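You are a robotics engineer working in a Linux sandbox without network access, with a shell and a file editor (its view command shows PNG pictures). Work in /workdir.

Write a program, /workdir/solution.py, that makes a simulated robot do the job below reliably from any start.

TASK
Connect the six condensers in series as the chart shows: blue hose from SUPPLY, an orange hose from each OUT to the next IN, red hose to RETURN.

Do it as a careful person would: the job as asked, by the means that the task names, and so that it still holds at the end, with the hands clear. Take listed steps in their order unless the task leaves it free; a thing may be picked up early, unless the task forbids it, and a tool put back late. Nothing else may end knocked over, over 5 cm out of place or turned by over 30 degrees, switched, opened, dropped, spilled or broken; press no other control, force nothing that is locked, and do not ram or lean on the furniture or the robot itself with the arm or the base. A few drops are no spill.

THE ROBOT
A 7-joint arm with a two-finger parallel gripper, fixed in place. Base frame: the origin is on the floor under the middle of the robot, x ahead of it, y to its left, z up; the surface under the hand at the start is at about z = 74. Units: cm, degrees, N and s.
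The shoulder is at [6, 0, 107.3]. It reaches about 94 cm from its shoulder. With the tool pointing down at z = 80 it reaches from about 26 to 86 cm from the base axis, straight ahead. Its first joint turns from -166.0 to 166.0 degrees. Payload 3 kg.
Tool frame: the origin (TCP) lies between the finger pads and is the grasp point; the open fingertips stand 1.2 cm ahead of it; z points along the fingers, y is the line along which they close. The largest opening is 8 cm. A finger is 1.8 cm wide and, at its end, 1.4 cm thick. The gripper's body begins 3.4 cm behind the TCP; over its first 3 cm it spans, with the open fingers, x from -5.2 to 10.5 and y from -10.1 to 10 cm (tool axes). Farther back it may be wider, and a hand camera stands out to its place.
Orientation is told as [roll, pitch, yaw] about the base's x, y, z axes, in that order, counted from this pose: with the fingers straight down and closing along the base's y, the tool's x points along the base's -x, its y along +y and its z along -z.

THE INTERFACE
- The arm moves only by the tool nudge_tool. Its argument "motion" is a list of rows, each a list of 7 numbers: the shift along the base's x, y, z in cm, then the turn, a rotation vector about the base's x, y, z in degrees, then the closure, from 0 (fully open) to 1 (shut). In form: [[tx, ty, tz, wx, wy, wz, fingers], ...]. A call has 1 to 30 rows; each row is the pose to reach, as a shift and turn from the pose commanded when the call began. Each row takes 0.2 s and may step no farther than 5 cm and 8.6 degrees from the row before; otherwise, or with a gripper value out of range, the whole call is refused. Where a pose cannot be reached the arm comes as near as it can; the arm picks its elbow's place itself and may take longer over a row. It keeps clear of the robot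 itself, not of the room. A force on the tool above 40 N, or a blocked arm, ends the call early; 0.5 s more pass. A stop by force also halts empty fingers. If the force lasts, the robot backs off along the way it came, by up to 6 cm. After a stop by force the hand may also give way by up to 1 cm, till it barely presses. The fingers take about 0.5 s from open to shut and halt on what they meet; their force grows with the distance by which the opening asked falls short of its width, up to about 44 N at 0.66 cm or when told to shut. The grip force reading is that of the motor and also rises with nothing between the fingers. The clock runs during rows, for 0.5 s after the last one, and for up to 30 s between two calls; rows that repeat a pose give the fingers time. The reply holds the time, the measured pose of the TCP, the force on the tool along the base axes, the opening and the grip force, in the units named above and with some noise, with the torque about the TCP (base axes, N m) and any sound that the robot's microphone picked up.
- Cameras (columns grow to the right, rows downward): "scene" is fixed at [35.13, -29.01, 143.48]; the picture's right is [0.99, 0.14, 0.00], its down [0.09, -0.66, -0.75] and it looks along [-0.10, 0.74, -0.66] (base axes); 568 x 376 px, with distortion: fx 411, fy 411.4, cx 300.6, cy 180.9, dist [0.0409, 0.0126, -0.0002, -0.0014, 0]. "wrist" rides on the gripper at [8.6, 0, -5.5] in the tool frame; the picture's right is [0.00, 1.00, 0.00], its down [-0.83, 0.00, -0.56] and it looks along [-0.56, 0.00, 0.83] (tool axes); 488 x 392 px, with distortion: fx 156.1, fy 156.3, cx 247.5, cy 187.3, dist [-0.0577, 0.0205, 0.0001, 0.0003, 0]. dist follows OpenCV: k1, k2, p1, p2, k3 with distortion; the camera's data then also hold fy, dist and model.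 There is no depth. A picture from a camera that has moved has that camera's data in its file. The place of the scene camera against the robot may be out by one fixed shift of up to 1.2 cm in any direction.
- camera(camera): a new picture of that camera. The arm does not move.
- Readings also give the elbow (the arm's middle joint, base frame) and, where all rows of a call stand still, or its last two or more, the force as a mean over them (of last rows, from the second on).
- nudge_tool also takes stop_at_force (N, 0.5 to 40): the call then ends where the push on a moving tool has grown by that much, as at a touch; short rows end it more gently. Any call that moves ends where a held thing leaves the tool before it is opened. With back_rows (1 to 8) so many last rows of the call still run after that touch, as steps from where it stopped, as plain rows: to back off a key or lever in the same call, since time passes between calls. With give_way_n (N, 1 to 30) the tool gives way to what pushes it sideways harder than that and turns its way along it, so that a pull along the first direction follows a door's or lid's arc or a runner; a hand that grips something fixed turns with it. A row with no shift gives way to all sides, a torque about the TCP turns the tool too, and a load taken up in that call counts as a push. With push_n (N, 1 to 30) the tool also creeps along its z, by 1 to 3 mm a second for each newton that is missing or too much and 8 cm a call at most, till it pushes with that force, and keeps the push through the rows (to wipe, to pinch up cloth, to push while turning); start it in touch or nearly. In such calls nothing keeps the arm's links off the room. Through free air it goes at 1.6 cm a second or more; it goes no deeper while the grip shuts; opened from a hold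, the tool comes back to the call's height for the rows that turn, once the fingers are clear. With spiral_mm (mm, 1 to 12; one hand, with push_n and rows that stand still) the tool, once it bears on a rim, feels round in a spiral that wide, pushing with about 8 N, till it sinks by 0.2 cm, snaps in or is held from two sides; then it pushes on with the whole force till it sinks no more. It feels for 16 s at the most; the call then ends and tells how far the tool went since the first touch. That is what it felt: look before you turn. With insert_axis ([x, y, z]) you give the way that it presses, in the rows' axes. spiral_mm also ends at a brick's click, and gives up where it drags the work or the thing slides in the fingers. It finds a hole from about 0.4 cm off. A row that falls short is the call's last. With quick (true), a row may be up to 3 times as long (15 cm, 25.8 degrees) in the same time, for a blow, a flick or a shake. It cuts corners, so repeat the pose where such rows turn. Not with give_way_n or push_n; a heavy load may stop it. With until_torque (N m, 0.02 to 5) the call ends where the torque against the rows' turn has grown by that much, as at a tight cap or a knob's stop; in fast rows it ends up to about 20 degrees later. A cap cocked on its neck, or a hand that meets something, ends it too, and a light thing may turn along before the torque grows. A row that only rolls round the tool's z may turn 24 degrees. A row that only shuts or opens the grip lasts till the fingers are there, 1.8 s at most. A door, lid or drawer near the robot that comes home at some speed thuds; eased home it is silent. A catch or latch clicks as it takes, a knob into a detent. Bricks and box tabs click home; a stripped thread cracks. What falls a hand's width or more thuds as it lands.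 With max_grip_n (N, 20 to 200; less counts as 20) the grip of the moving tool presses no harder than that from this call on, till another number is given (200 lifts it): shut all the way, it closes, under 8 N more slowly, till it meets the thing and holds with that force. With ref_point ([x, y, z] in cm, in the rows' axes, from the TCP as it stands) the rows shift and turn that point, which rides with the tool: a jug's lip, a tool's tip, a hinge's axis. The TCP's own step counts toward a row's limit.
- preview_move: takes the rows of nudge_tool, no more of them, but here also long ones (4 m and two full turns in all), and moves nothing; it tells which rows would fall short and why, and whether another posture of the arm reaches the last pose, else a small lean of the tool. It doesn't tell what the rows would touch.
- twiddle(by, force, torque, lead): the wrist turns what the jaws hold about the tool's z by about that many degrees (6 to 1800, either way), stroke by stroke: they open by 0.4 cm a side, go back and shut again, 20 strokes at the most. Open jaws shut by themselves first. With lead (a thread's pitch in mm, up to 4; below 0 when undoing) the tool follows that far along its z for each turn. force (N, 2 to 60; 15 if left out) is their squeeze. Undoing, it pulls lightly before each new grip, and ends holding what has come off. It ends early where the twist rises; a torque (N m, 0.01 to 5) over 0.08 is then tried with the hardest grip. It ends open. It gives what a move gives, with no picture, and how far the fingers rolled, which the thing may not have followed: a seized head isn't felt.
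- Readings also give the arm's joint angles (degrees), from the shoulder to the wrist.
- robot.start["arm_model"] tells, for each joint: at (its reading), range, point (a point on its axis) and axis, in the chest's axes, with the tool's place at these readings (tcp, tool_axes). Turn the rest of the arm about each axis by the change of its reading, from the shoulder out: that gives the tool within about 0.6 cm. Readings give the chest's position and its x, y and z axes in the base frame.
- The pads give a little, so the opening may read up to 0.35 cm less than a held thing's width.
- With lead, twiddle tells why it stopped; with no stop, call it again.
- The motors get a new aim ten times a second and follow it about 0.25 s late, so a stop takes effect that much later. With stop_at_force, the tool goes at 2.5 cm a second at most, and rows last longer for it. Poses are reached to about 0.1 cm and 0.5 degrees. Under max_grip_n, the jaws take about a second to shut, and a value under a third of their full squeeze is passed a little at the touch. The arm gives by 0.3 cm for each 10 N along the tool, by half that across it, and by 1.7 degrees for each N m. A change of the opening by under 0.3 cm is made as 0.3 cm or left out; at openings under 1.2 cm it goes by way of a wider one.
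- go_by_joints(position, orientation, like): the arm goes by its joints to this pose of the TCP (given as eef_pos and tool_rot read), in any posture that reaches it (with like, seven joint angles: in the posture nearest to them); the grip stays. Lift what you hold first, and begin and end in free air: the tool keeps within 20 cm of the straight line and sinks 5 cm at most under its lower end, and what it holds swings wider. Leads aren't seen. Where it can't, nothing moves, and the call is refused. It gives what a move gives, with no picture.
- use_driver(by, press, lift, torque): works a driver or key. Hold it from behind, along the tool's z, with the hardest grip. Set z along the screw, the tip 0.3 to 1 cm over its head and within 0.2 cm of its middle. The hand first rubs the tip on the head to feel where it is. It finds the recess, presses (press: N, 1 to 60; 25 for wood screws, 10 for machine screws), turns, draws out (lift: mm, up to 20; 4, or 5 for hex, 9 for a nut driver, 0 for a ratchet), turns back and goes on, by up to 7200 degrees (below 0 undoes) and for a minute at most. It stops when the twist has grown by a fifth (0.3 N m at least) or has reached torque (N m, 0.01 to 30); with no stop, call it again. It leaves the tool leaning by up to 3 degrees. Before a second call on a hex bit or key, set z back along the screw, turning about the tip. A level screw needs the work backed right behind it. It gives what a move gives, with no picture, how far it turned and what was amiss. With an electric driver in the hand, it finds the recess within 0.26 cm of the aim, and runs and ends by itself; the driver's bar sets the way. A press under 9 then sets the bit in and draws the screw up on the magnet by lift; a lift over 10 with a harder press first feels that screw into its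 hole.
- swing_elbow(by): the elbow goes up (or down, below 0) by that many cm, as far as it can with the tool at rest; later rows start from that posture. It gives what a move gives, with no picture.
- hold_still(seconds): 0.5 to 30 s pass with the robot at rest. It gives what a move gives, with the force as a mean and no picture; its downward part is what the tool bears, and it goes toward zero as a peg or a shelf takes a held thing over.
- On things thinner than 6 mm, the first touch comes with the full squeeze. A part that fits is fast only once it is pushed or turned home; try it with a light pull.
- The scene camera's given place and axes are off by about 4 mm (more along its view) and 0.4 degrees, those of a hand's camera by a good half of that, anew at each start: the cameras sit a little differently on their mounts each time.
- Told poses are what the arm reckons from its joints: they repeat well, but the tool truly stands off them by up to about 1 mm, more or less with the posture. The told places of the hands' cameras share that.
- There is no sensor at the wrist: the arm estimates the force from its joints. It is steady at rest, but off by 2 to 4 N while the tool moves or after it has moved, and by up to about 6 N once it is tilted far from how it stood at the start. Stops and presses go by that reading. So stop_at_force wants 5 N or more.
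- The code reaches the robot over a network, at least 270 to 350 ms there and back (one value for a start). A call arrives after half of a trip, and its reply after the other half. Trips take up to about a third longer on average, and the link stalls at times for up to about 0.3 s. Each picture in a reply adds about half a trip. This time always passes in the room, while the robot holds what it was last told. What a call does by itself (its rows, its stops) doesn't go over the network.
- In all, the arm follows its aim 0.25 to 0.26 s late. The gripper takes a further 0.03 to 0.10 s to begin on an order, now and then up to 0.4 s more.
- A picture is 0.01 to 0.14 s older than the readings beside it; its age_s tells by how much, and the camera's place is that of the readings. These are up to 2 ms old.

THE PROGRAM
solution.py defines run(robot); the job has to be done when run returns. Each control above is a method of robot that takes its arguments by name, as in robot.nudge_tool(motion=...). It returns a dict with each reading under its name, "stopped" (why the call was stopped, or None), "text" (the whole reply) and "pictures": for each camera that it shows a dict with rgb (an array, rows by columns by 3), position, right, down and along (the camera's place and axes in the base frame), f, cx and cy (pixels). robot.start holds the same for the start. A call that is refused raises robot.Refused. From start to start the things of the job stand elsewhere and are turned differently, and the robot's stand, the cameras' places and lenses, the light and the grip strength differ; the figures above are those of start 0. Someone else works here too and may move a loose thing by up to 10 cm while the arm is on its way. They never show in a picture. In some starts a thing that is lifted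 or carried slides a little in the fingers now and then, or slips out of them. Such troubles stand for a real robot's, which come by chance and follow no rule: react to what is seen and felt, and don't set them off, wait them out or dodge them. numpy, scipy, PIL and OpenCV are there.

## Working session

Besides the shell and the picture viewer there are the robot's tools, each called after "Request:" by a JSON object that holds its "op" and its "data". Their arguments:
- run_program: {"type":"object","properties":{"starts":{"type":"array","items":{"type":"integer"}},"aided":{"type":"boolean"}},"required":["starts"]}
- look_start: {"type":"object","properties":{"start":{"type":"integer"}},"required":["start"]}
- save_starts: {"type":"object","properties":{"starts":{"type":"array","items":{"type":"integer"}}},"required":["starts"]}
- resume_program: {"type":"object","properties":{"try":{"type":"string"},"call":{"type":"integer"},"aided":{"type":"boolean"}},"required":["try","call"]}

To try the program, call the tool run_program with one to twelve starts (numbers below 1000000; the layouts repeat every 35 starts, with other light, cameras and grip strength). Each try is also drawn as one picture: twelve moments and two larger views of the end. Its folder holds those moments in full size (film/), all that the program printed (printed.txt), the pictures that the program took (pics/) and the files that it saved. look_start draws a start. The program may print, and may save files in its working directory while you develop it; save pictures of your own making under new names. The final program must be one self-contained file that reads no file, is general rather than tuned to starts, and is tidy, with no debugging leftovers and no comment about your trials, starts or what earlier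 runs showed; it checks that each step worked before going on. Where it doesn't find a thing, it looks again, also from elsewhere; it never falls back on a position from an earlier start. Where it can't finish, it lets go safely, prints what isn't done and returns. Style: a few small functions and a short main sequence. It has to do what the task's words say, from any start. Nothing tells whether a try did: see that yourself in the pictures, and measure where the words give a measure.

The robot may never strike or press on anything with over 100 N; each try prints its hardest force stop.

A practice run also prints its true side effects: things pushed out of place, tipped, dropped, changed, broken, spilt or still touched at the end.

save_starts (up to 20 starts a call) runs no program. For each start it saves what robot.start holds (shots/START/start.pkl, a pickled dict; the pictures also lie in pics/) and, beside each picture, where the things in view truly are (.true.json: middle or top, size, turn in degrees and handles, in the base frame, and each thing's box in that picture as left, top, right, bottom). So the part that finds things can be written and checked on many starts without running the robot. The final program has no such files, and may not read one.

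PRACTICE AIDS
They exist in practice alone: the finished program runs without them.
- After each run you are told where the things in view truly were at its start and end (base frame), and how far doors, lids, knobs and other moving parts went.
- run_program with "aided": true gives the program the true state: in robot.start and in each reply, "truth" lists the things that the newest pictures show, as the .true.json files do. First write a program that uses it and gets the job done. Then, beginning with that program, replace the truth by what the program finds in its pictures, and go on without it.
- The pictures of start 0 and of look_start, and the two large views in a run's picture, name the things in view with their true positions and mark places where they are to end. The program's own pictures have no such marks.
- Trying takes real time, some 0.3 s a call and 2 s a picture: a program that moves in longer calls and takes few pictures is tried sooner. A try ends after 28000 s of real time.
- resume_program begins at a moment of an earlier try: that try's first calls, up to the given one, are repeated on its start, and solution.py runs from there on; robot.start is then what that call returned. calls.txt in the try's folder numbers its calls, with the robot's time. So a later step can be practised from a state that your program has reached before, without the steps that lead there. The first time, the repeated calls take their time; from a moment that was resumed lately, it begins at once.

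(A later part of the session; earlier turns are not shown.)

View /workdir/v/a.png

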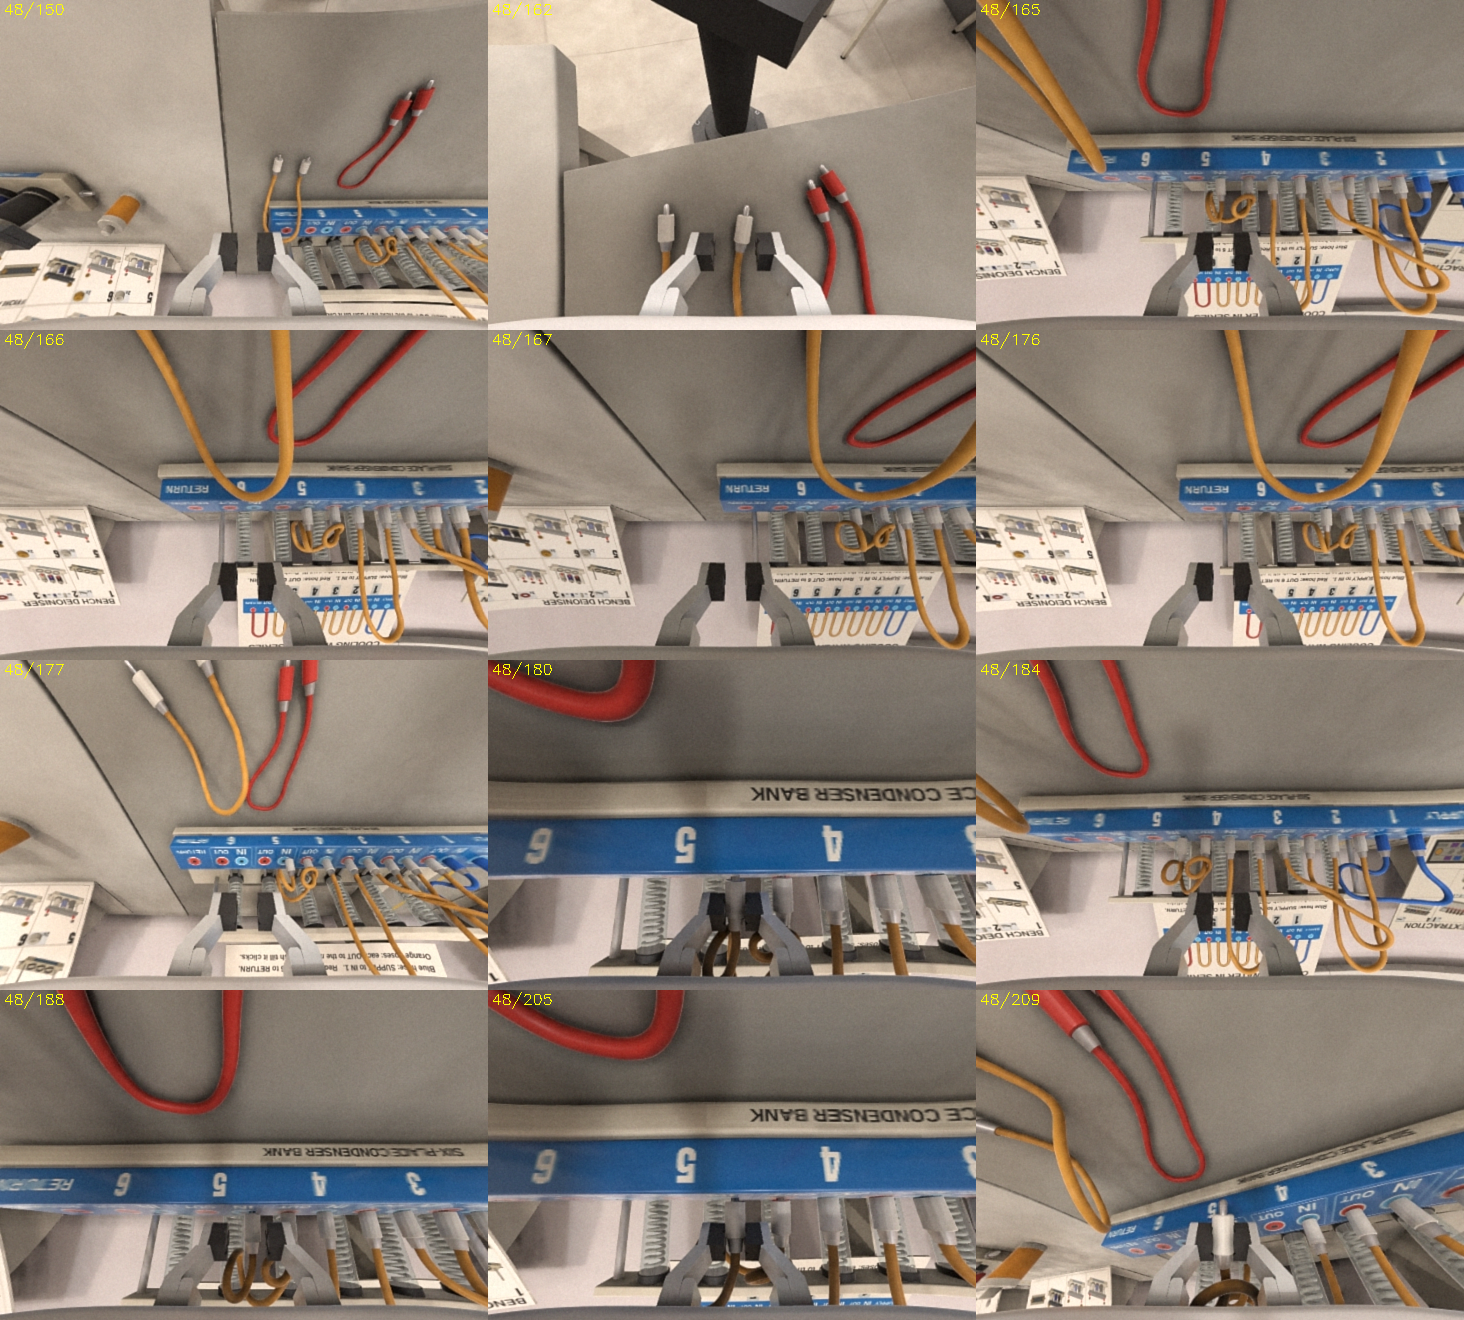

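```bash
cd /workdir; wc -l src/*.py; cat src/a_core.py src/b_arm.py
```

```text
  238 src/a_core.py
  166 src/b_arm.py
  271 src/c_see.py
  149 src/d_plan.py
  532 src/e_act.py
   30 src/z_debug.py
 1386 total
"""Connect six condensers in series: blue hose, five orange hoses, red hose."""
from collections import namedtuple
from contextlib import suppress
from itertools import combinations, product

import cv2
import numpy as np
from scipy.optimize import least_squares
from scipy.spatial import cKDTree
from scipy.spatial.transform import Rotation

UP = np.array([0.0, 0.0, 1.0])
TOOL_DOWN = np.diag([-1.0, 1.0, -1.0])
TABLE = 74.0
PORT_HEIGHT = 4.8
PORTS = np.array([0] + [4.7 + 7 * k + d for k in range(6) for d in (0, 3.2)] + [47.6])
PORT_NAMES = ["SUPPLY", *(f"{side} {k}" for k in range(1, 7) for side in ("IN", "OUT")), "RETURN"]
HOSE_LENGTH, STEP = 29.6, 0.78
LYING = 0.65 - PORT_HEIGHT
MANIFOLD = np.array([[-3, -3.1, -PORT_HEIGHT], [50.7, 2, 0]])
# Boxes that the hand keeps out of: manifold, table, base plate, condenser rack, chart, the neighbours' things.
SOLIDS = np.array([MANIFOLD, [[-99, -99, -99], [99, 99, -PORT_HEIGHT]], [[-3.5, -3.6, -9], [51.2, 12, -2.9]],
                   [[-3, 6, -9], [51, 14, 9.8]], [[-9, 16, -9], [60, 40, 35]],
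                   [[-99, -24, -9], [-13.5, 0, -0.6]], [[-99, -30, -9], [-21, 40, 6]], [[73, -12, -9], [99, 40, 12]]])
POSTS = np.array([[[-0.6, -0.3, 0], [48.2, 0.3, 2.5]]])
TILTS = [44, 48, 51, 54, 38, 32]
# Ways to come at a coupling under its own coil: turn about the vertical, tilts, hold behind its middle, forward slope.
STYLES = [(0, [62], 0.75, 0), (33, [56], 0.9, 0), (0, [48, 54], 0.65, 0.3), (-25, [62], 0.7, 0), (30, [48, 54], 0.5, 0), (20, [64], 0.6, 0.2)]
# Places at which to feel for a port, around the expected one.
POKES = np.array([(0, 0), (0, -0.3), (0, 0.3), (0.15, 0), (0, 0.6), (0, -0.6), (0, 0.9), (0, 1.2), (0, -0.9), (-0.3, 0)])
# What a pixel shows: a hose colour, white, anything but the hand, anything but the hand or an orange hose.
ORANGE, RED, BLUE, WHITE, CLEAR, UNCOVERED = range(6)
HUES = {ORANGE: (61, 17), RED: (4, 22), BLUE: (-124, 18)}

# Points on a coupling: distance from the sleeve's middle toward the tip, radius, degrees from the camera's side.
FACES = np.array([(s, 0.65, a) for s in (-0.75, 0, 0.75) for a in (-42, 0, 42)] + [(-1.55, 0.42, 0), (-2.3, 0.3, 0), (-2.8, 0, 0)])
SIDES = np.array([(s, r, a) for s, r in ((-0.8, 0.65), (-0.3, 0.65), (0.3, 0.65), (0.8, 0.65), (-1.55, 0.42), (1.6, 0.22), (-2.3, 0.3))
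                  for a in (-90, 90)])
RIMS = np.array([(s, 0.65, a) for s in (1.1, -1.1) for a in (-50, 50)] + [(-1.9, 0.3, 0)])
SLEEVE = np.array([(s, 0.62, a) for a in (-35, 0, 35) for s in np.linspace(-0.8, 0.8, 5)])
CUE_WEIGHTS = np.r_[[1] * 9, 2, 2, 1.5, [1] * 8, [0.5] * 6, [1.5] * 5]
# Its exact outline: flanks (distance, offset across), steps (the same, outer and inner radius), the round tip.
FLANKS = np.array([(s, side * r) for side in (-1, 1) for s, r in (
    (-1.7, 0.41), (-1.37, 0.46), (-0.8, 0.605), (-0.4, 0.605), (0.3, 0.605), (0.6, 0.605), (0.9, 0.605), (1.35, 0.27), (1.65, 0.27))])
STEPS = np.array([(s, side * x, outer, inner) for side in (-1, 1) for s, outer, inner, offsets in (
    (1.07, 0.605, 0.27, (0.08, 0.4, 0.5)), (-1.07, 0.605, 0.5, (0.11, 0.33, 0.54)), (-1.93, 0.37, 0.3, (0.07, 0.2))) for x in offsets])
TIP = np.array([(np.sin(a), np.cos(a)) for a in np.radians([-45, -15, 15, 45])])

Coupling = namedtuple("Coupling", "colour centre axis score")
Hose = namedtuple("Hose", "colour ends line")
Grasp = namedtuple("Grasp", "cost point frame way opening on_table")


def unit(v):
    v = np.asarray(v, float)
    return v / np.maximum(np.linalg.norm(v, axis=-1, keepdims=True), 1e-9)


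def ramp(x, zero, one):
    return np.clip((x - zero) / (one - zero), 0, 1)


def turn(axis, degrees):
    return Rotation.from_rotvec(unit(axis) * degrees, degrees=True).as_matrix()


def angle(a, b):
    return np.degrees(np.arccos(np.clip(np.sum(unit(a) * unit(b), -1), -1, 1)))


class Bench:
    """The manifold's frame: x along the ports from SUPPLY, y toward the condensers, z up from their faces."""

    def __init__(self, origin, yaw):
        self.origin, self.yaw, self.axes = np.array(origin, float), yaw, turn(UP, yaw)

    def to_base(self, points):
        return np.asarray(points) @ self.axes.T + self.origin

    def from_base(self, points):
        return (np.asarray(points) - self.origin) @ self.axes


class View:
    """A picture with its camera; `mount` corrects the told place, `bench` sets the frame."""

    def __init__(self, picture, bench=None, mount=np.zeros(6)):
        self.picture = picture
        self.rgb = cv2.GaussianBlur(picture["rgb"].astype(np.float32), (0, 0), 0.5)
        self.log = np.log(picture["rgb"].astype(np.float32) + 10)
        tint = self.log[:300] - self.log[:300].mean(2, keepdims=True)
        self.log -= np.median(tint.reshape(-1, 3), 0)
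        self.place(bench, mount)
        r, g, b = cv2.split(cv2.GaussianBlur(self.log, (0, 0), 0.5))
        hue, strength = np.degrees(np.arctan2(g - b, r - g)), np.hypot(g - b, r - g)
        paints = [ramp(strength, 0.2, 0.55) * ramp(abs(hue - mid), span, span - 7) for mid, span in HUES.values()]
        white = ramp(strength, 0.35, 0.15) * ramp(g - np.median(g[:300]), -0.7, -0.1)
        self.paint = np.dstack(paints + [white, np.ones_like(g), 1 - 0.85 * paints[ORANGE]]).astype(np.float32)

    def hide_hand(self, at, frame, gap):
        """Mark the part of the picture that the gripper covers."""
        clear = np.ones(self.log.shape[:2], np.uint8)
        parts = [[(x, y, z) for x in (-3, 2.7) for y in (-10, -5, 0, 5, 10) for z in (-3.4, -4)]]
        for side in (-1, 1):
            parts.append([(x, side * (gap / 2 + y), z) for x in (-1.05, 1.05)
                          for y, z in ((-0.1, 1.3), (1.5, 1.3), (0.3, -3.4), (2.9, -2), (2.9, -3.4))])
        for part in parts:
            cv2.fillConvexPoly(clear, cv2.convexHull(self.pixels(at + np.array(part) @ frame.T).astype(np.int32)), 0)
        self.paint *= clear[..., None]
        return self

    def place(self, bench, mount):
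        told = np.array([self.picture[k] for k in ("right", "down", "along")], float)
        self.axes = Rotation.from_rotvec(mount[3:], degrees=True).as_matrix() @ told
        self.eye = self.picture["position"] + mount[:3] @ told
        if bench is not None:
            self.axes, self.eye = self.axes @ bench.axes, bench.from_base(self.eye)
        return self

    def pixels(self, points):
        p = self.picture
        k1, k2, p1, p2, k3 = p.get("dist", np.zeros(5))
        c = ((points - self.eye) @ self.axes.T).astype(points.dtype)
        depth = np.maximum(c[..., 2], 0.3 * np.hypot(c[..., 0], c[..., 1]) + 1e-6)
        x, y = c[..., 0] / depth, c[..., 1] / depth
        r = x * x + y * y
        gain = 1 + r * (k1 + r * (k2 + r * k3))
        return np.stack([p["f"] * (x * gain + 2 * p1 * x * y + p2 * (r + 2 * x * x)) + p["cx"],
                         p.get("fy", p["f"]) * (y * gain + p1 * (r + 2 * y * y) + 2 * p2 * x * y) + p["cy"]], -1)

    def sample(self, image, points):
        """The image's values where the points show; zero outside the picture."""
        at = self.pixels(points).astype(np.float32).reshape(-1, 2)
        rows = np.pad(at, ((0, 1024 - len(at) % 1024), (0, 0))).reshape(-1, 1024, 2)
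        got = cv2.remap(image, rows, None, cv2.INTER_LINEAR)
        return got.reshape(-1, *image.shape[2:])[:len(at)].reshape(*points.shape[:-1], *image.shape[2:])


def plane(xs, ys, z):
    x, y = np.meshgrid(xs, ys)
    return np.dstack([x, y, np.full(x.shape, float(z))])


def find_manifold(pictures):
    """Rough frame of the blue bar with its seven red ports, or None."""
    cells = np.arange(-100, 100, 0.4)
    top = plane(cells, cells, TABLE + PORT_HEIGHT)
    blue = red = 0
    for view in map(View, pictures):
        r, g, b = cv2.split(view.log)
        bluish = view.sample(np.clip((b - r) / 0.5, 0, 1), top)
        warm = view.sample(r - g, top)
        spots = cv2.GaussianBlur(warm, (0, 0), 1.2) - cv2.GaussianBlur(warm, (0, 0), 4)
        blue, red = np.maximum(blue, bluish), red + np.clip(spots / 0.3, -1, 1) * cv2.blur(bluish, (11, 11))
    x, y = np.meshgrid(*[np.arange(-75, 76) * 0.4] * 2)
    best = (0.0, None)
    for yaw in np.arange(-180, 180, 1.5):
        along, back = turn(UP, yaw).T[:2]
        u, n = x * along[0] + y * along[1], x * back[0] + y * back[1]
        bar = (abs(u) < 26.8) & (abs(n + 0.6) < 2.5)
        rim = (abs(u) < 30) & (abs(n + 0.6) < 7) & ~bar
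        dots = np.hypot(abs(u[..., None] + PORTS[-1] / 2 - PORTS[[2, 4, 6, 8, 10, 12, 13]]).min(-1), n) < 0.6
        score = np.maximum(cv2.filter2D(blue, -1, bar / bar.sum() - rim / rim.sum()), 0)
        score *= cv2.filter2D(red, -1, dots / dots.sum()) * (top @ back > 30) * (np.hypot(*top.T[:2]).T < 95)
        at = np.unravel_index(score.argmax(), score.shape)
        if score[at] > best[0]:
            best = (score[at], Bench(top[at] - PORTS[-1] / 2 * along, yaw))
    note('manifold score', best[0])  # DEBUG
    return best[1] if best[0] > 0.05 else None


def spot_port(view, port, reach):
    """The pixel at which a port's ring shows, sought within `reach` of its expected place, or None."""
    step = 0.05
    ring = np.hypot(*np.meshgrid(*[np.arange(-27, 28) * step] * 2))
    pattern = (ring < 1.06) * (1.0 if port % 2 == 0 and port or port == 13 else 0.6)
    pattern[(ring > 0.92) & (ring < 1.06)], pattern[ring < 0.28] = 1.1, 0
    cells = np.arange(-27 - int(reach / step), 28 + int(reach / step)) * step
    patch = view.sample(view.picture["rgb"][..., 0].astype(np.float32), plane(PORTS[port] + cells, cells, 0))
    match = cv2.matchTemplate(patch, cv2.GaussianBlur(pattern.astype(np.float32), (0, 0), 1.6), cv2.TM_CCOEFF_NORMED)
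    i, j = np.unravel_index(match.argmax(), match.shape)
    if match[i, j] < 0.8 or patch.min() == 0 or not (0 < i < len(match) - 1 and 0 < j < len(match) - 1):
        return None
    peak = [(m[0] - m[2]) / (2 * (m[0] - 2 * m[1] + m[2]) - 1e-9) for m in (match[i, j - 1:j + 2], match[i - 1:i + 2, j])]
    return view.pixels(np.array([PORTS[port] + cells[j + 27] + peak[0] * step, cells[i + 27] + peak[1] * step, 0]))


def sightings(views, reach):
    """The free ports that show near where they are expected, as (view, place, pixel)."""
    spots = [(view, np.array([u, 0, 0]), spot_port(view, port, reach)) for view in views
             for port, u in enumerate(PORTS) if np.linalg.norm([u, 0, 0] - view.eye) < 30]
    return [spot for spot in spots if spot[2] is not None]


def realigned(views, bench):
    """The manifold's frame, moved along if the port rings show that the manifold has shifted."""
    seen = sightings(views, 1.5)
    if len(seen) < 5:
        return bench
    middle = np.mean([place[0] for _, place, _ in seen])

    def misfit(x):
        errors = [view.pixels(place + [x[0], x[1] + x[2] * (place[0] - middle), 0]) - pixel for view, place, pixel in seen]
        return np.r_[np.ravel(errors), 30 * x[2]]

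    fit = least_squares(misfit, np.zeros(3), loss="soft_l1", f_scale=0.5)
    along, back, slope = fit.x
    note('EV shift' if np.hypot(along, back) > 0.25 else 'shift', len(seen), f1([along, back, slope * 57]), f1(np.median(abs(fit.fun))))  # DEBUG
    if np.hypot(along, back) < 0.25 or np.median(abs(fit.fun)) > 0.5:
        return bench
    return Bench(bench.to_base([along, back - slope * middle, 0]), bench.yaw + np.degrees(slope))


def mirror_column(views, point):
    """The picture column, near that of a point between the fingers, about which the fingers are symmetric."""
    column, row = views[-1].pixels(point).astype(int)
    edges = np.min([abs(np.diff(view.log[row:row + 30, column - 50:column + 51, 1])) for view in views], 0)
    return column - 49.5 + sum(np.convolve(line, line) for line in edges).argmax() / 2


def calibrate(views, bench, pads):
    """Fit the manifold's frame and the wrist camera's true mount to the port rings, and to the place between the pads."""
    x = np.r_[bench.origin, bench.yaw, np.zeros(6)]
    column = mirror_column([view.place(None, x[4:]) for view in views], pads)
    for reach in (1.5, 0.6, 0.3):
        seen = sightings([view.place(Bench(x[:3], x[3]), x[4:]) for view in views], reach)
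        if len(seen) < 2 * len(views):
            return None

        def misfit(x):
            sideways = views[-1].place(None, x[4:]).pixels(pads)[0] - column
            for view in views:
                view.place(Bench(x[:3], x[3]), x[4:])
            return np.r_[np.ravel([view.pixels(place) - pixel for view, place, pixel in seen]), 1.2 * x[4:], 2 * sideways]

        x = least_squares(misfit, x, loss="soft_l1", f_scale=0.5).x
    note('calib', len(seen), x.round(3).tolist(), 'rms', np.sqrt(np.mean(misfit(x)[:-7] ** 2)).round(3), misfit(x)[-1].round(2))  # DEBUG
    return Bench(x[:3], x[3]), x[4:]


def hand_frame(pitch, yaw=0.0):
    """Tool axes in the bench frame, camera on the robot's side; pitch > 0 points the fingers away from the robot."""
    return turn(UP, yaw) @ turn([1, 0, 0], pitch) @ np.array([[0.0, -1, 0], [-1, 0, 0], [0, 0, -1]])


def between(start, stops, step, swivel):
    """Poses from the start through the stops (points or (point, frame) pairs), at most these cm and degrees apart."""
    path = [start]
    for stop in stops:
        (p0, r0), (p1, r1) = path[-1], stop if isinstance(stop, tuple) else (stop, path[-1][1])
        spin = Rotation.from_matrix(r1 @ r0.T).as_rotvec()
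        count = int(max(np.linalg.norm(p1 - p0) / step, np.degrees(np.linalg.norm(spin)) / swivel)) + 1
        path += [(p0 + (p1 - p0) * s, Rotation.from_rotvec(spin * s).as_matrix() @ r0) for s in np.arange(1, count + 1) / count]
    return path[1:]


class Joints:
    """The arm's kinematics in the base frame; `swing` is how far the elbow stands out to the left of straight up."""

    def __init__(self, start):
        model, chest = start["arm_model"], np.array(start["chest position"])
        self.axes, self.points, self.zero = np.array(model["axis"]), model["point"] + chest, np.array(model["at"])
        self.tcp, self.tool, self.limits = model["tcp"] + chest, np.transpose(model["tool_axes"]), np.transpose(model["range"])

    def pose(self, angles):
        """The tool's place and axes, and the swing."""
        spin, shift, points = np.eye(3), np.zeros(3), []
        for axis, point, by in zip(self.axes, self.points, np.radians(angles - self.zero)):
            points.append(spin @ point + shift)
            spin = spin @ cv2.Rodrigues(axis * by)[0]
            shift = points[-1] - spin @ point
        (x, y, z), upper = unit(points[5] - points[1]), points[3] - points[1]
        swing = np.arctan2(upper @ [-y, x, 0], upper @ [-x * z, -y * z, 1 - z * z])
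        return spin @ self.tcp + shift, spin @ self.tool, np.degrees(swing)

    def solve(self, point, frame, swing):
        """The joint angles for a pose."""
        def miss(angles):
            at, axes, out = self.pose(angles)
            return np.r_[at - point, 30 * cv2.Rodrigues(axes @ frame.T)[0][:, 0], 0.2 * (out - swing)]

        bearing, heading = np.degrees(np.arctan2([point[1], -frame[1, 1]], [point[0] - self.points[0, 0], -frame[0, 1]]))
        side = swing / 60
        guess = [bearing + 70 * side, 55 * abs(side), -75 * side, 125, 60 * side, 70, bearing - heading - 90 - 42 * side]
        return np.clip(least_squares(miss, guess, method="lm", max_nfev=120).x, *self.limits)


class Arm:
    """The robot, driven in the bench frame."""

    def __init__(self, robot):
        self.robot, self.bench, self.mount, self.reply = robot, Bench([0, 0, 0], 0), np.zeros(6), robot.start
        self.opening, self.held, self.aim, self.clicks, self.pops = robot.start["finger_gap"], None, None, 0, 0
        self.joints = Joints(robot.start)

    @property
    def swing(self):
        """Where the elbow belongs: well out to one side, so that the wrist can tilt far enough over all the ports."""
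        x, y, _ = self.bench.to_base([24, -14, 0])
        return 63 if y < 0.52 * x else -63

    @property
    def at(self):
        return self.bench.from_base(self.reply["eef_pos"])

    @property
    def frame(self):
        return self.bench.axes.T @ Rotation.from_euler("xyz", self.reply["tool_rot"], degrees=True).as_matrix() @ TOOL_DOWN

    @property
    def gap(self):
        return self.reply["finger_gap"]

    def rows(self, start, poses):
        grip = float(np.clip(1 - self.opening / 8, 0, 1))
        return [[*map(float, self.bench.axes @ (p - start[0])),
                 *map(float, self.bench.axes @ Rotation.from_matrix(r @ start[1].T).as_rotvec(degrees=True)), grip] for p, r in poses]

    def go(self, *stops, opening=None, step=3.5, rest=0, **options):
        """Move through stops, each a point or a (point, frame) pair; True if the hand got there."""
        self.opening = self.opening if opening is None else opening
        path, self.aim = [self.aim or (self.at, self.frame)], None
        path += between(path[0], stops or [self.at], step, 7.5)
        path += path[-1:] * rest
        for first in range(0, len(path) - 1, 30):
            poses = path[first + 1:first + 31]
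            self.reply = self.robot.nudge_tool(motion=self.rows(path[first], poses), **options)
            self.listen(self.reply)
            trace(self, poses[-1])  # DEBUG
            if self.reply["stopped"] or np.linalg.norm(self.at - poses[-1][0]) > 1.5 or angle(self.frame.T, poses[-1][1].T).max() > 6:
                return False
        return True

    def press(self, point, frame):
        """Aim slowly at a pose that something may be in the way of; False if the push became too hard."""
        free = self.go((point, frame), step=0.13, rest=2)
        self.aim = (point, frame) if free else None
        return free

    def grip(self):
        """Shut the fingers gently, and squeeze only if what they meet is as wide as a coupling; True if it is."""
        self.go(opening=0, max_grip_n=20)
        if 0.9 < self.gap < 1.45:
            self.go(max_grip_n=200)
        return 0.9 < self.gap < 1.35

    def listen(self, reply):
        """Count the clicks of couplings that go home and the pops of those that come out."""
        self.clicks += str(reply.get("heard")).count("snap")
        self.pops += str(reply.get("heard")).count("pop")

    def reaches(self, point, frame):
        reply = self.robot.preview_move(motion=self.rows((self.at, self.frame), [(point, frame)]))
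        note('short', reply['text'][:190]) if "would fall short" in reply else None  # DEBUG
        return "would fall short" not in reply or "another posture of the arm reaches" in reply["text"]

    def set_elbow(self, point, frame, swing):
        """Go to a pose nearby by the joints, with the elbow swung out this far."""
        place, axes = self.bench.to_base(point), self.bench.axes @ frame
        turned = Rotation.from_matrix(axes @ TOOL_DOWN).as_euler("xyz", degrees=True)
        with suppress(self.robot.Refused):
            self.reply = self.robot.go_by_joints(position=place.tolist(), orientation=turned.tolist(),
                                                 like=self.joints.solve(place, axes, swing).tolist())
            self.listen(self.reply)
        note('EV J%d>%d' % (swing, self.joints.pose(self.reply["joint angles"])[2]))  # DEBUG
        trace(self, (point, frame))  # DEBUG

    def cross(self, *stops, **options):
        """Move through free air in legs, and put the elbow back whenever it has strayed; False if something was in the way."""
        for pose in between((self.at, self.frame), stops, 22, 60):
            arrived = self.go(pose, **options)
            if self.reply["stopped"]:
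                return False
            off = self.joints.pose(self.reply["joint angles"])[2] - self.swing
            if not arrived or abs(off) > 22:
                for rest in np.linspace(off, 0, int(abs(off) / 35) + 2)[1:]:
                    self.set_elbow(*pose, self.swing + rest)
        return True

    def travel(self, point, frame, **options):
        """Go to a pose by way of the free air in front of the manifold; True if the hand got there."""
        point = np.array(point, float)
        lane = [np.array([p[0], min(p[1], -13), max(p[2], 12)]) for p in (self.at, point)]
        if np.linalg.norm(point - self.at) > 12 or angle(frame[:, 2], self.frame[:, 2]) > 40:
            self.cross(lane[0], (lane[1], frame), **options)
        return self.go((point, frame), **options)

    def look(self, hide_hand=True):
        shot = self.robot.camera(camera="wrist")
        self.listen(shot)
        keep(self, shot)  # DEBUG
        view = View(shot["pictures"]["wrist"], self.bench, self.mount)
        return view.hide_hand(self.at, self.frame, self.gap) if hide_hand else view

    def look_from(self, point, frame):
        self.cross((np.array(point, float), frame), rest=1)
        return self.look()

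    def tour(self, stations):
        """Views from these poses; the bench frame follows the manifold if they show that it has shifted."""
        self.travel(*stations[0], opening=1.3)
        views = [self.look_from(*station) for station in stations]
        self.bench = realigned(views, self.bench)
        return [view.place(self.bench, self.mount) for view in views]
```

```bash
cd /workdir; cat src/c_see.py
```

```text
def directions(count):
    """Unit vectors spread evenly over the sphere."""
    k = np.arange(count) + 0.5
    z, spin = 1 - 2 * k / count, k * np.pi * (3 - 5 ** 0.5)
    return np.c_[np.sqrt(1 - z * z) * np.cos(spin), np.sqrt(1 - z * z) * np.sin(spin), z]


def behind_manifold(points, eye):
    """Whether the manifold's body hides the points from the eye."""
    ends = (MANIFOLD[:, None] + [[[0.1]], [[-0.1]]] - eye) / (points.reshape(-1, 3) - eye + 1e-9)
    enter, leave = ends.min(0).max(1), ends.max(0).min(1)
    return ((enter < leave) & (enter < 1) & (leave > 0)).reshape(points.shape[:-1])


def hose_likeness(views, colour, points):
    """0..1: how well the points show the hose's colour in all views that see them."""
    total = seen = 0
    for view in views:
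        paint = view.sample(view.paint[..., [colour, CLEAR if colour == ORANGE else UNCOVERED]], points)
        weight = paint[..., 1] * ~behind_manifold(points, view.eye)
        total, seen = total + weight * np.log(0.08 + 0.92 * paint[..., 0]), seen + weight
    return np.exp((total + np.log(0.1) * np.maximum(2 - seen, 0)) / np.maximum(seen, 2))


def coupling_score(views, colour, centres, axes, blur):
    """0..1: how well couplings at these poses match the views, by their colours and outlines."""
    total = seen = 0
    for view in views:
        sight = unit(view.eye - centres)
        facing = np.sum(sight * axes, 1, keepdims=True)
        across = unit(np.cross(axes, sight))
        toward, upward = np.cross(across, axes), np.cross(sight, across)

        def at(rows, flip=1):
            s, r, a = rows[:, 0], rows[:, 1], np.radians(rows[:, 2])
            return (centres[:, None] + s[:, None] * axes[:, None] + (r * np.sin(a))[:, None] * across[:, None]
                    + (r * np.cos(a) * flip)[..., None] * toward[:, None])

        def contrast(points, normal):
            step = view.sample(view.log, points + blur * normal[:, None]) - view.sample(view.log, points - blur * normal[:, None])
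            return np.tanh(np.linalg.norm(step, axis=-1) / 0.7)

        paint = view.sample(view.paint, at(FACES))
        sleeve = paint[:, :9, WHITE if colour == ORANGE else colour]
        side, rim = contrast(at(SIDES), across), contrast(at(RIMS, np.where(facing * RIMS[:, 0] > 0, -1, 1)), upward)
        cues = np.c_[sleeve, 1 - paint[:, 9, :3].sum(1).clip(0, 1), paint[:, 10:, colour], side, rim]
        rough = view.sample(view.log, at(SLEEVE)).reshape(-1, 3, 5, 3).std(2).mean((1, 2))
        match = np.log(0.05 + 0.95 * cues) @ CUE_WEIGHTS / CUE_WEIGHTS.sum() - 0.5 / blur * np.clip(rough - 0.03, 0, 0.2)
        weight = paint[..., CLEAR if colour == ORANGE else UNCOVERED].min(1) * ~behind_manifold(centres, view.eye)
        weight *= (1.05 - facing[:, 0] ** 2) * np.minimum(20 / np.linalg.norm(view.eye - centres, axis=1), 2) ** 2
        total, seen = total + weight * match, seen + weight
    return np.exp((total + np.log(0.1) * 0.1) / (seen + 0.1))


def outline_score(views, centres, axes, blur):
    """How sharp the views' edges are along the outlines of couplings at these poses; `blur` is in pixels."""
    total = seen = 0
    for view in views:
        sight = view.eye - centres
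        distance = np.linalg.norm(sight, axis=1)
        across = unit(np.cross(axes, sight))
        toward, upward = np.cross(across, axes), unit(np.cross(sight, across))
        s, x, outer, inner = STEPS.T
        shown = (np.sum(sight * axes, 1, keepdims=True) - s) * s > 0
        front = np.sqrt(outer ** 2 - x ** 2)
        depth = np.where(shown, np.where(abs(x) < inner, np.sqrt(abs(inner ** 2 - x ** 2)), -front), front)
        tip = TIP[:, :1] * across[:, None] + TIP[:, 1:] * upward[:, None]
        plane_axes = np.stack([axes, across], 1)
        points = centres[:, None] + np.concatenate([FLANKS @ plane_axes, STEPS[:, :2] @ plane_axes + depth[..., None] * toward[:, None],
                                                    1.75 * axes[:, None] + 0.27 * tip], 1)
        normals = np.concatenate([across[:, None].repeat(len(FLANKS), 1), upward[:, None].repeat(len(STEPS), 1), tip], 1)
        normals *= (blur * distance / view.picture["f"])[:, None, None]
        edges = np.linalg.norm(view.sample(view.rgb, points + normals) - view.sample(view.rgb, points - normals), axis=-1)
        middle = centres.mean(0, keepdims=True)
        weight = view.sample(view.paint, middle + [[-1.5], [0], [1.5]] * axes.mean(0))[:, CLEAR].min() * ~behind_manifold(middle, view.eye)[0]
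        weight /= distance.mean() ** 2
        total, seen = total + weight * np.log1p(edges / 15).mean(1), seen + weight
    return total / (seen + 1e-9)


def nearest(views, point):
    """The views that show the point, without those from much farther off."""
    ranges = np.array([np.linalg.norm(view.eye - point) + 1000 * (view.sample(view.paint, point[None])[0, CLEAR] == 0) for view in views])
    return [view for view, far in zip(views, ranges) if far <= max(1.7 * ranges.min(), min(np.sort(ranges)[:4][-1], 40))]


def climb(score, guess, freedom, rounds):
    """The best-scoring pose near the guess; each row of `freedom` is a likely change of its centre and axis."""
    random = np.random.default_rng(0)
    mean, cov = np.zeros(len(freedom)), np.eye(len(freedom))
    for k in range(rounds):
        tries = random.multivariate_normal(mean, cov, 200)
        poses = np.r_[guess.centre, guess.axis] + tries @ freedom
        scores = score(poses[:, :3], unit(poses[:, 3:]), k)
        best = tries[np.argsort(scores)[-24:]]
        mean, cov = best.mean(0), 0.25 * cov + 0.9 * np.cov(best.T)
    return Coupling(guess.colour, guess.centre + mean @ freedom[:, :3], unit(guess.axis + mean @ freedom[:, 3:]), scores.max())


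def fit_coupling(views, guess, freedom=np.diag([0.3, 0.3, 0.3, 0.15, 0.15, 0.15])):
    """The pose near the guess that matches a coupling's colours best."""
    views = nearest(views, guess.centre)
    return climb(lambda centres, axes, _: coupling_score(views, guess.colour, centres, axes, 0.15), guess, freedom, 9)


def refine(views, guess, freedom=np.diag([0.15, 0.15, 0.15, 0.1, 0.1, 0.1])):
    """The pose near the guess at which the outline fits best."""
    views = nearest(views, guess.centre)
    best = climb(lambda centres, axes, k: outline_score(views, centres, axes, max(0.8, 2 - 0.4 * k)), guess, freedom, 14)
    return best._replace(score=guess.score)


def hose_cells(views, colour, low, high, likeness):
    """The points of a grid within a box at which the views show a hose of this colour."""
    grid = np.stack(np.meshgrid(*[np.arange(a, b, 0.35, dtype=np.float32) for a, b in zip(low, high)]), -1).reshape(-1, 3)
    grid = grid[sum(view.sample(view.paint[..., colour].copy(), grid) for view in views) > 1]
    return grid[hose_likeness(views, colour, grid) > likeness]


def find_couplings(views, colour, low, high, known=(), ways=directions(120), plain=True):
    """The couplings within a box that point along one of `ways`, but for the known ones; if `plain`, where a hose plainly ends."""
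    ends = hose_cells(views, colour, low, high, 0.4 if plain else 0.25)
    ends, axes = np.repeat(ends, len(ways), 0), np.tile(ways.astype(np.float32), (len(ends), 1))
    for offset, wanted in ((-1.0, True), (0.75, False)) if plain else ():
        keep = (hose_likeness(views, colour, ends + offset * axes) > 0.35) == wanted
        ends, axes = ends[keep], axes[keep]
    centres = ends + 2.2 * axes
    keep = (room_clearance(centres, SOLIDS[:3]) > 0.2) & (hose_likeness(views, WHITE if colour == ORANGE else colour, centres) > 0.35)
    centres, axes = centres[keep], axes[keep]
    score = coupling_score(views, colour, centres, axes, 0.28)
    found = list(known)
    for _ in range(30):
        for end in found:
            score[(np.linalg.norm(centres - end.centre, axis=1) < 1.25) & (axes @ end.axis > 0)] = 0
        if score.max(initial=0) < 0.18:
            break
        k = score.argmax()
        end = fit_coupling(views, Coupling(colour, centres[k], axes[k], 0))
        note('found', colour, f1(end.centre, 1), f1(end.axis, 1), f1(end.score)) if end.score > 0.42 else None  # DEBUG
        score[np.linalg.norm(centres - centres[k], axis=1) < 0.9] = 0
        if end.score > 0.48:
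            found.append(refine(views, end))
    found.sort(key=lambda c: -c.score)
    return [c for k, c in enumerate(found) if c.score < 1 and all(np.linalg.norm(c.centre - o.centre) > 1.15 for o in found[:k])]


def find_strands(views, colour, low, high, known):
    """Stretches of hose within a box and away from the known points, as couplings that lie along them."""
    points, ways = hose_cells(views, colour, low, high, 0.6), directions(120)[60:]
    points = points[cKDTree(np.vstack([known, 999 * UP])).query(points)[0] > 1.6]
    fit = np.mean([hose_likeness(views, colour, points[:, None] + along * ways) for along in np.arange(-2, 2.1, 0.8)], 0)
    strands = []
    for k in np.argsort(-fit.max(1, initial=0)):
        if fit[k].max() > 0.6 and all(np.linalg.norm(points[k] - strand.centre) > 1.5 for strand in strands):
            strands.append(Coupling(colour, points[k].astype(float), ways[fit[k].argmax()], fit[k].max()))
    return strands[:25]


def follow_hose(views, start, length):
    """Beam search along the hose from a coupling: the likeliest centre lines of this length and their scores."""
    bends = directions(300)[:30]
    lines, ways, scores = (start.centre - 1.9 * start.axis)[None, None], -start.axis[None], np.zeros(1)
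    for _ in range(round(length / STEP)):
        side = unit(np.cross(ways, [0.31, 0.12, 0.94]))
        turned = (bends @ np.stack([side, np.cross(ways, side), ways], 1)).reshape(-1, 3)
        parent = np.repeat(np.arange(len(ways)), len(bends))
        points = lines[parent, -1] + STEP * turned
        total = scores[parent] + np.log(hose_likeness(views, start.colour, points)) - 3 * (1 - np.tile(bends[:, 2], len(ways)))
        total -= 3 * (points[:, 2] < -PORT_HEIGHT) + 3 * (np.linalg.norm(lines[parent, :-6] - points[:, None], axis=2) < 0.45).any(1)
        order = np.argsort(-total)
        cells = np.round(np.c_[points / 0.45, turned / 0.6])[order].astype(int) @ 1000 ** np.arange(6)
        keep = order[np.sort(np.unique(cells, return_index=True)[1])[:200]]
        lines, ways, scores = np.concatenate([lines[parent[keep]], points[keep, None]], 1), turned[keep], total[keep]
    return lines, scores


def meet(one, other):
    """How well two traced halves of a hose meet (0 is perfect, below that worse), and their joint centre line."""
    (a, score_a), (b, score_b) = one, other
    miss = np.linalg.norm(a[:, None, -1] - b[:, -1], axis=2)
    kink = 1 + unit(a[:, -1] - a[:, -2]) @ unit(b[:, -1] - b[:, -2]).T
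    fit = score_a[:, None] + score_b - 2 * miss ** 2 - 8 * kink
    m, n = np.unravel_index(fit.argmax(), fit.shape)
    return fit[m, n] * STEP / HOSE_LENGTH, np.vstack([a[m], b[n, ::-1]])


def join_ends(views, ends):
    """Hoses from couplings of one colour: two ends belong together where their halves of the hose meet."""
    halves = [follow_hose(views, end, HOSE_LENGTH / 2) for end in ends]
    pairs = [(*meet(halves[i], halves[j]), i, j) for i, j in combinations(range(len(ends)), 2)]
    hoses, single = [], set(range(len(ends)))
    for fit, line, i, j in sorted(pairs, key=lambda p: -p[0]):
        near = np.linalg.norm(ends[i].centre - ends[j].centre) < 6.5
        if (fit > (-2.5 if near else -1.0) or ends[i].colour != ORANGE) and {i, j} <= single:
            hoses.append(Hose(ends[i].colour, [ends[i], ends[j]], line))
            single -= {i, j}
            note('pair', f1(ends[i].centre, 1), f1(ends[j].centre, 1), f1(fit))  # DEBUG
    return hoses + [Hose(ends[i].colour, [ends[i]], follow_hose(views, ends[i], HOSE_LENGTH)[0][0]) for i in single]


def free_ends(views, fixed, posts):
    """Couplings that may be the other end of the hose in port `fixed`, likeliest first."""
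    first, u = seated(fixed), PORTS[fixed]
    half, ranked = follow_hose(views, first, HOSE_LENGTH / 2), []
    downward, others = np.split(directions(120)[::-1], [40])
    searches = (views, downward, True), (views, downward, False), (views, others, True), (views[:2], downward, False), (views[2:4], downward, False)
    for some, ways, plain in searches:
        for end in find_couplings(some, first.colour, [u - 12, -12, -4.7], [u + 13, 6, 7], posts, ways, plain):
            hanging = end.axis[2] < -0.55 and -3.7 < end.centre[2] < 4
            if end.score > (0.5 if hanging and some is views else 0.6) and min(np.linalg.norm(end.centre - post.centre) for post in posts) > 1.3:
                fit, _ = meet(half, follow_hose(views, end, HOSE_LENGTH / 2))
                note('candidate', f1(end.centre - [u, 0, 0], 1), f1(end.axis, 1), f1(end.score), f1(fit), hanging or fit > -0.7)  # DEBUG
                if hanging or fit > -0.7:
                    ranked.append((end.score + 0.03 * max(fit, -3), end))
        if any(end.score > 0.58 for _, end in ranked):
            break
    return [end for _, end in sorted(ranked, key=lambda item: -item[0])]


def look_closer(view, views, target, way):
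    """The coupling's pose with a close view added; None if it lay on the open table and is no longer there."""
    slack = np.eye(3) - 0.7 * np.outer(way, way)
    near = fit_coupling([view], target, np.kron(np.diag([0.15, 0.05]), slack))
    seen = refine([view, *views], target)
    note('close', f1(target.centre), f1(target.axis), '->', f1(seen.centre), f1(seen.axis), f1(near.centre), f1(near.score))  # DEBUG
    if near.score < min(target.score - 0.2, 0.6):
        return target if target.centre[1] > -12 else None
    return seen if np.linalg.norm(near.centre - seen.centre) < 0.5 else near


def in_hand(views, at, frame, held, trust):
    """The held coupling's pose in the tool frame, as the views show it; `trust` weighs the pose believed so far."""
    for view in views:
        view.eye, view.axes = views[-1].eye, views[-1].axes
    guess, side = held._replace(centre=at + frame @ held.centre, axis=frame @ held.axis), frame[:, 1]
    normal = np.cross(side, guess.axis)

    def score(centres, axes, k):
        off = centres - guess.centre
        surprise = np.log1p(np.c_[off @ guess.axis / 0.3, off @ normal / 0.25, axes @ normal / 0.1] ** 2).sum(1) + (off @ side / 0.2) ** 2
        return (outline_score(views, centres, axes, max(0.8, 1.4 - 0.3 * k))
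                + 0.7 * coupling_score(views, held.colour, centres, axes, 0.15) - trust * surprise)

    tries = np.array(list(product(np.arange(-1.2, 1.21, 0.1), np.arange(-0.6, 1.01, 0.2), np.radians(range(-20, 21, 5)))))
    centres, axes = guess.centre + tries[:, :2] @ [guess.axis, normal], unit(guess.axis + tries[:, 2:] * normal)
    k = score(centres, axes, 0).argmax()
    freedom = np.block([[np.array([0.12 * guess.axis, 0.2 * normal, 0.1 * side]), np.zeros((3, 3))], [np.zeros(3), 0.08 * normal]])
    best = climb(score, guess._replace(centre=centres[k], axis=axes[k]), freedom, 9)
    seen = held._replace(centre=(best.centre - at) @ frame, axis=best.axis @ frame)
    note('in hand', f1(held.centre), f1(held.axis), '->', f1(seen.centre), f1(pitch_of(seen)), len(views) + trust)  # DEBUG
    return seen


def seated(port):
    """The coupling that belongs in a port, as it stands when it has clicked home."""
    return Coupling(BLUE if port < 2 else ORANGE if port < 12 else RED, np.array([PORTS[port], 0, 1.1]), -UP, 1)


def port_state(views, port):
    """True if a coupling is seen to sit all the way down in the port, False if not, None if the views don't tell."""
    views = nearest(views, seated(port).centre)
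    fit = fit_coupling(views, seated(port), np.diag([0.06, 0.06, 0.35, 0.03, 0.03, 0]))
    fit = refine(views, fit, np.diag([0.06, 0.06, 0.15, 0.03, 0.03, 0]))
    off = fit.centre - seated(port).centre
    hole = any(spot_port(view, port, 0.3) is not None for view in views)
    note('seat', port, f1(off), hole, f1(fit.score))  # DEBUG
    if fit.score > (0.58 if hole else 0.45) and np.linalg.norm(off) < 0.3:
        return True
    return False if hole or fit.score > 0.55 and off[2] > 0.45 else None
```

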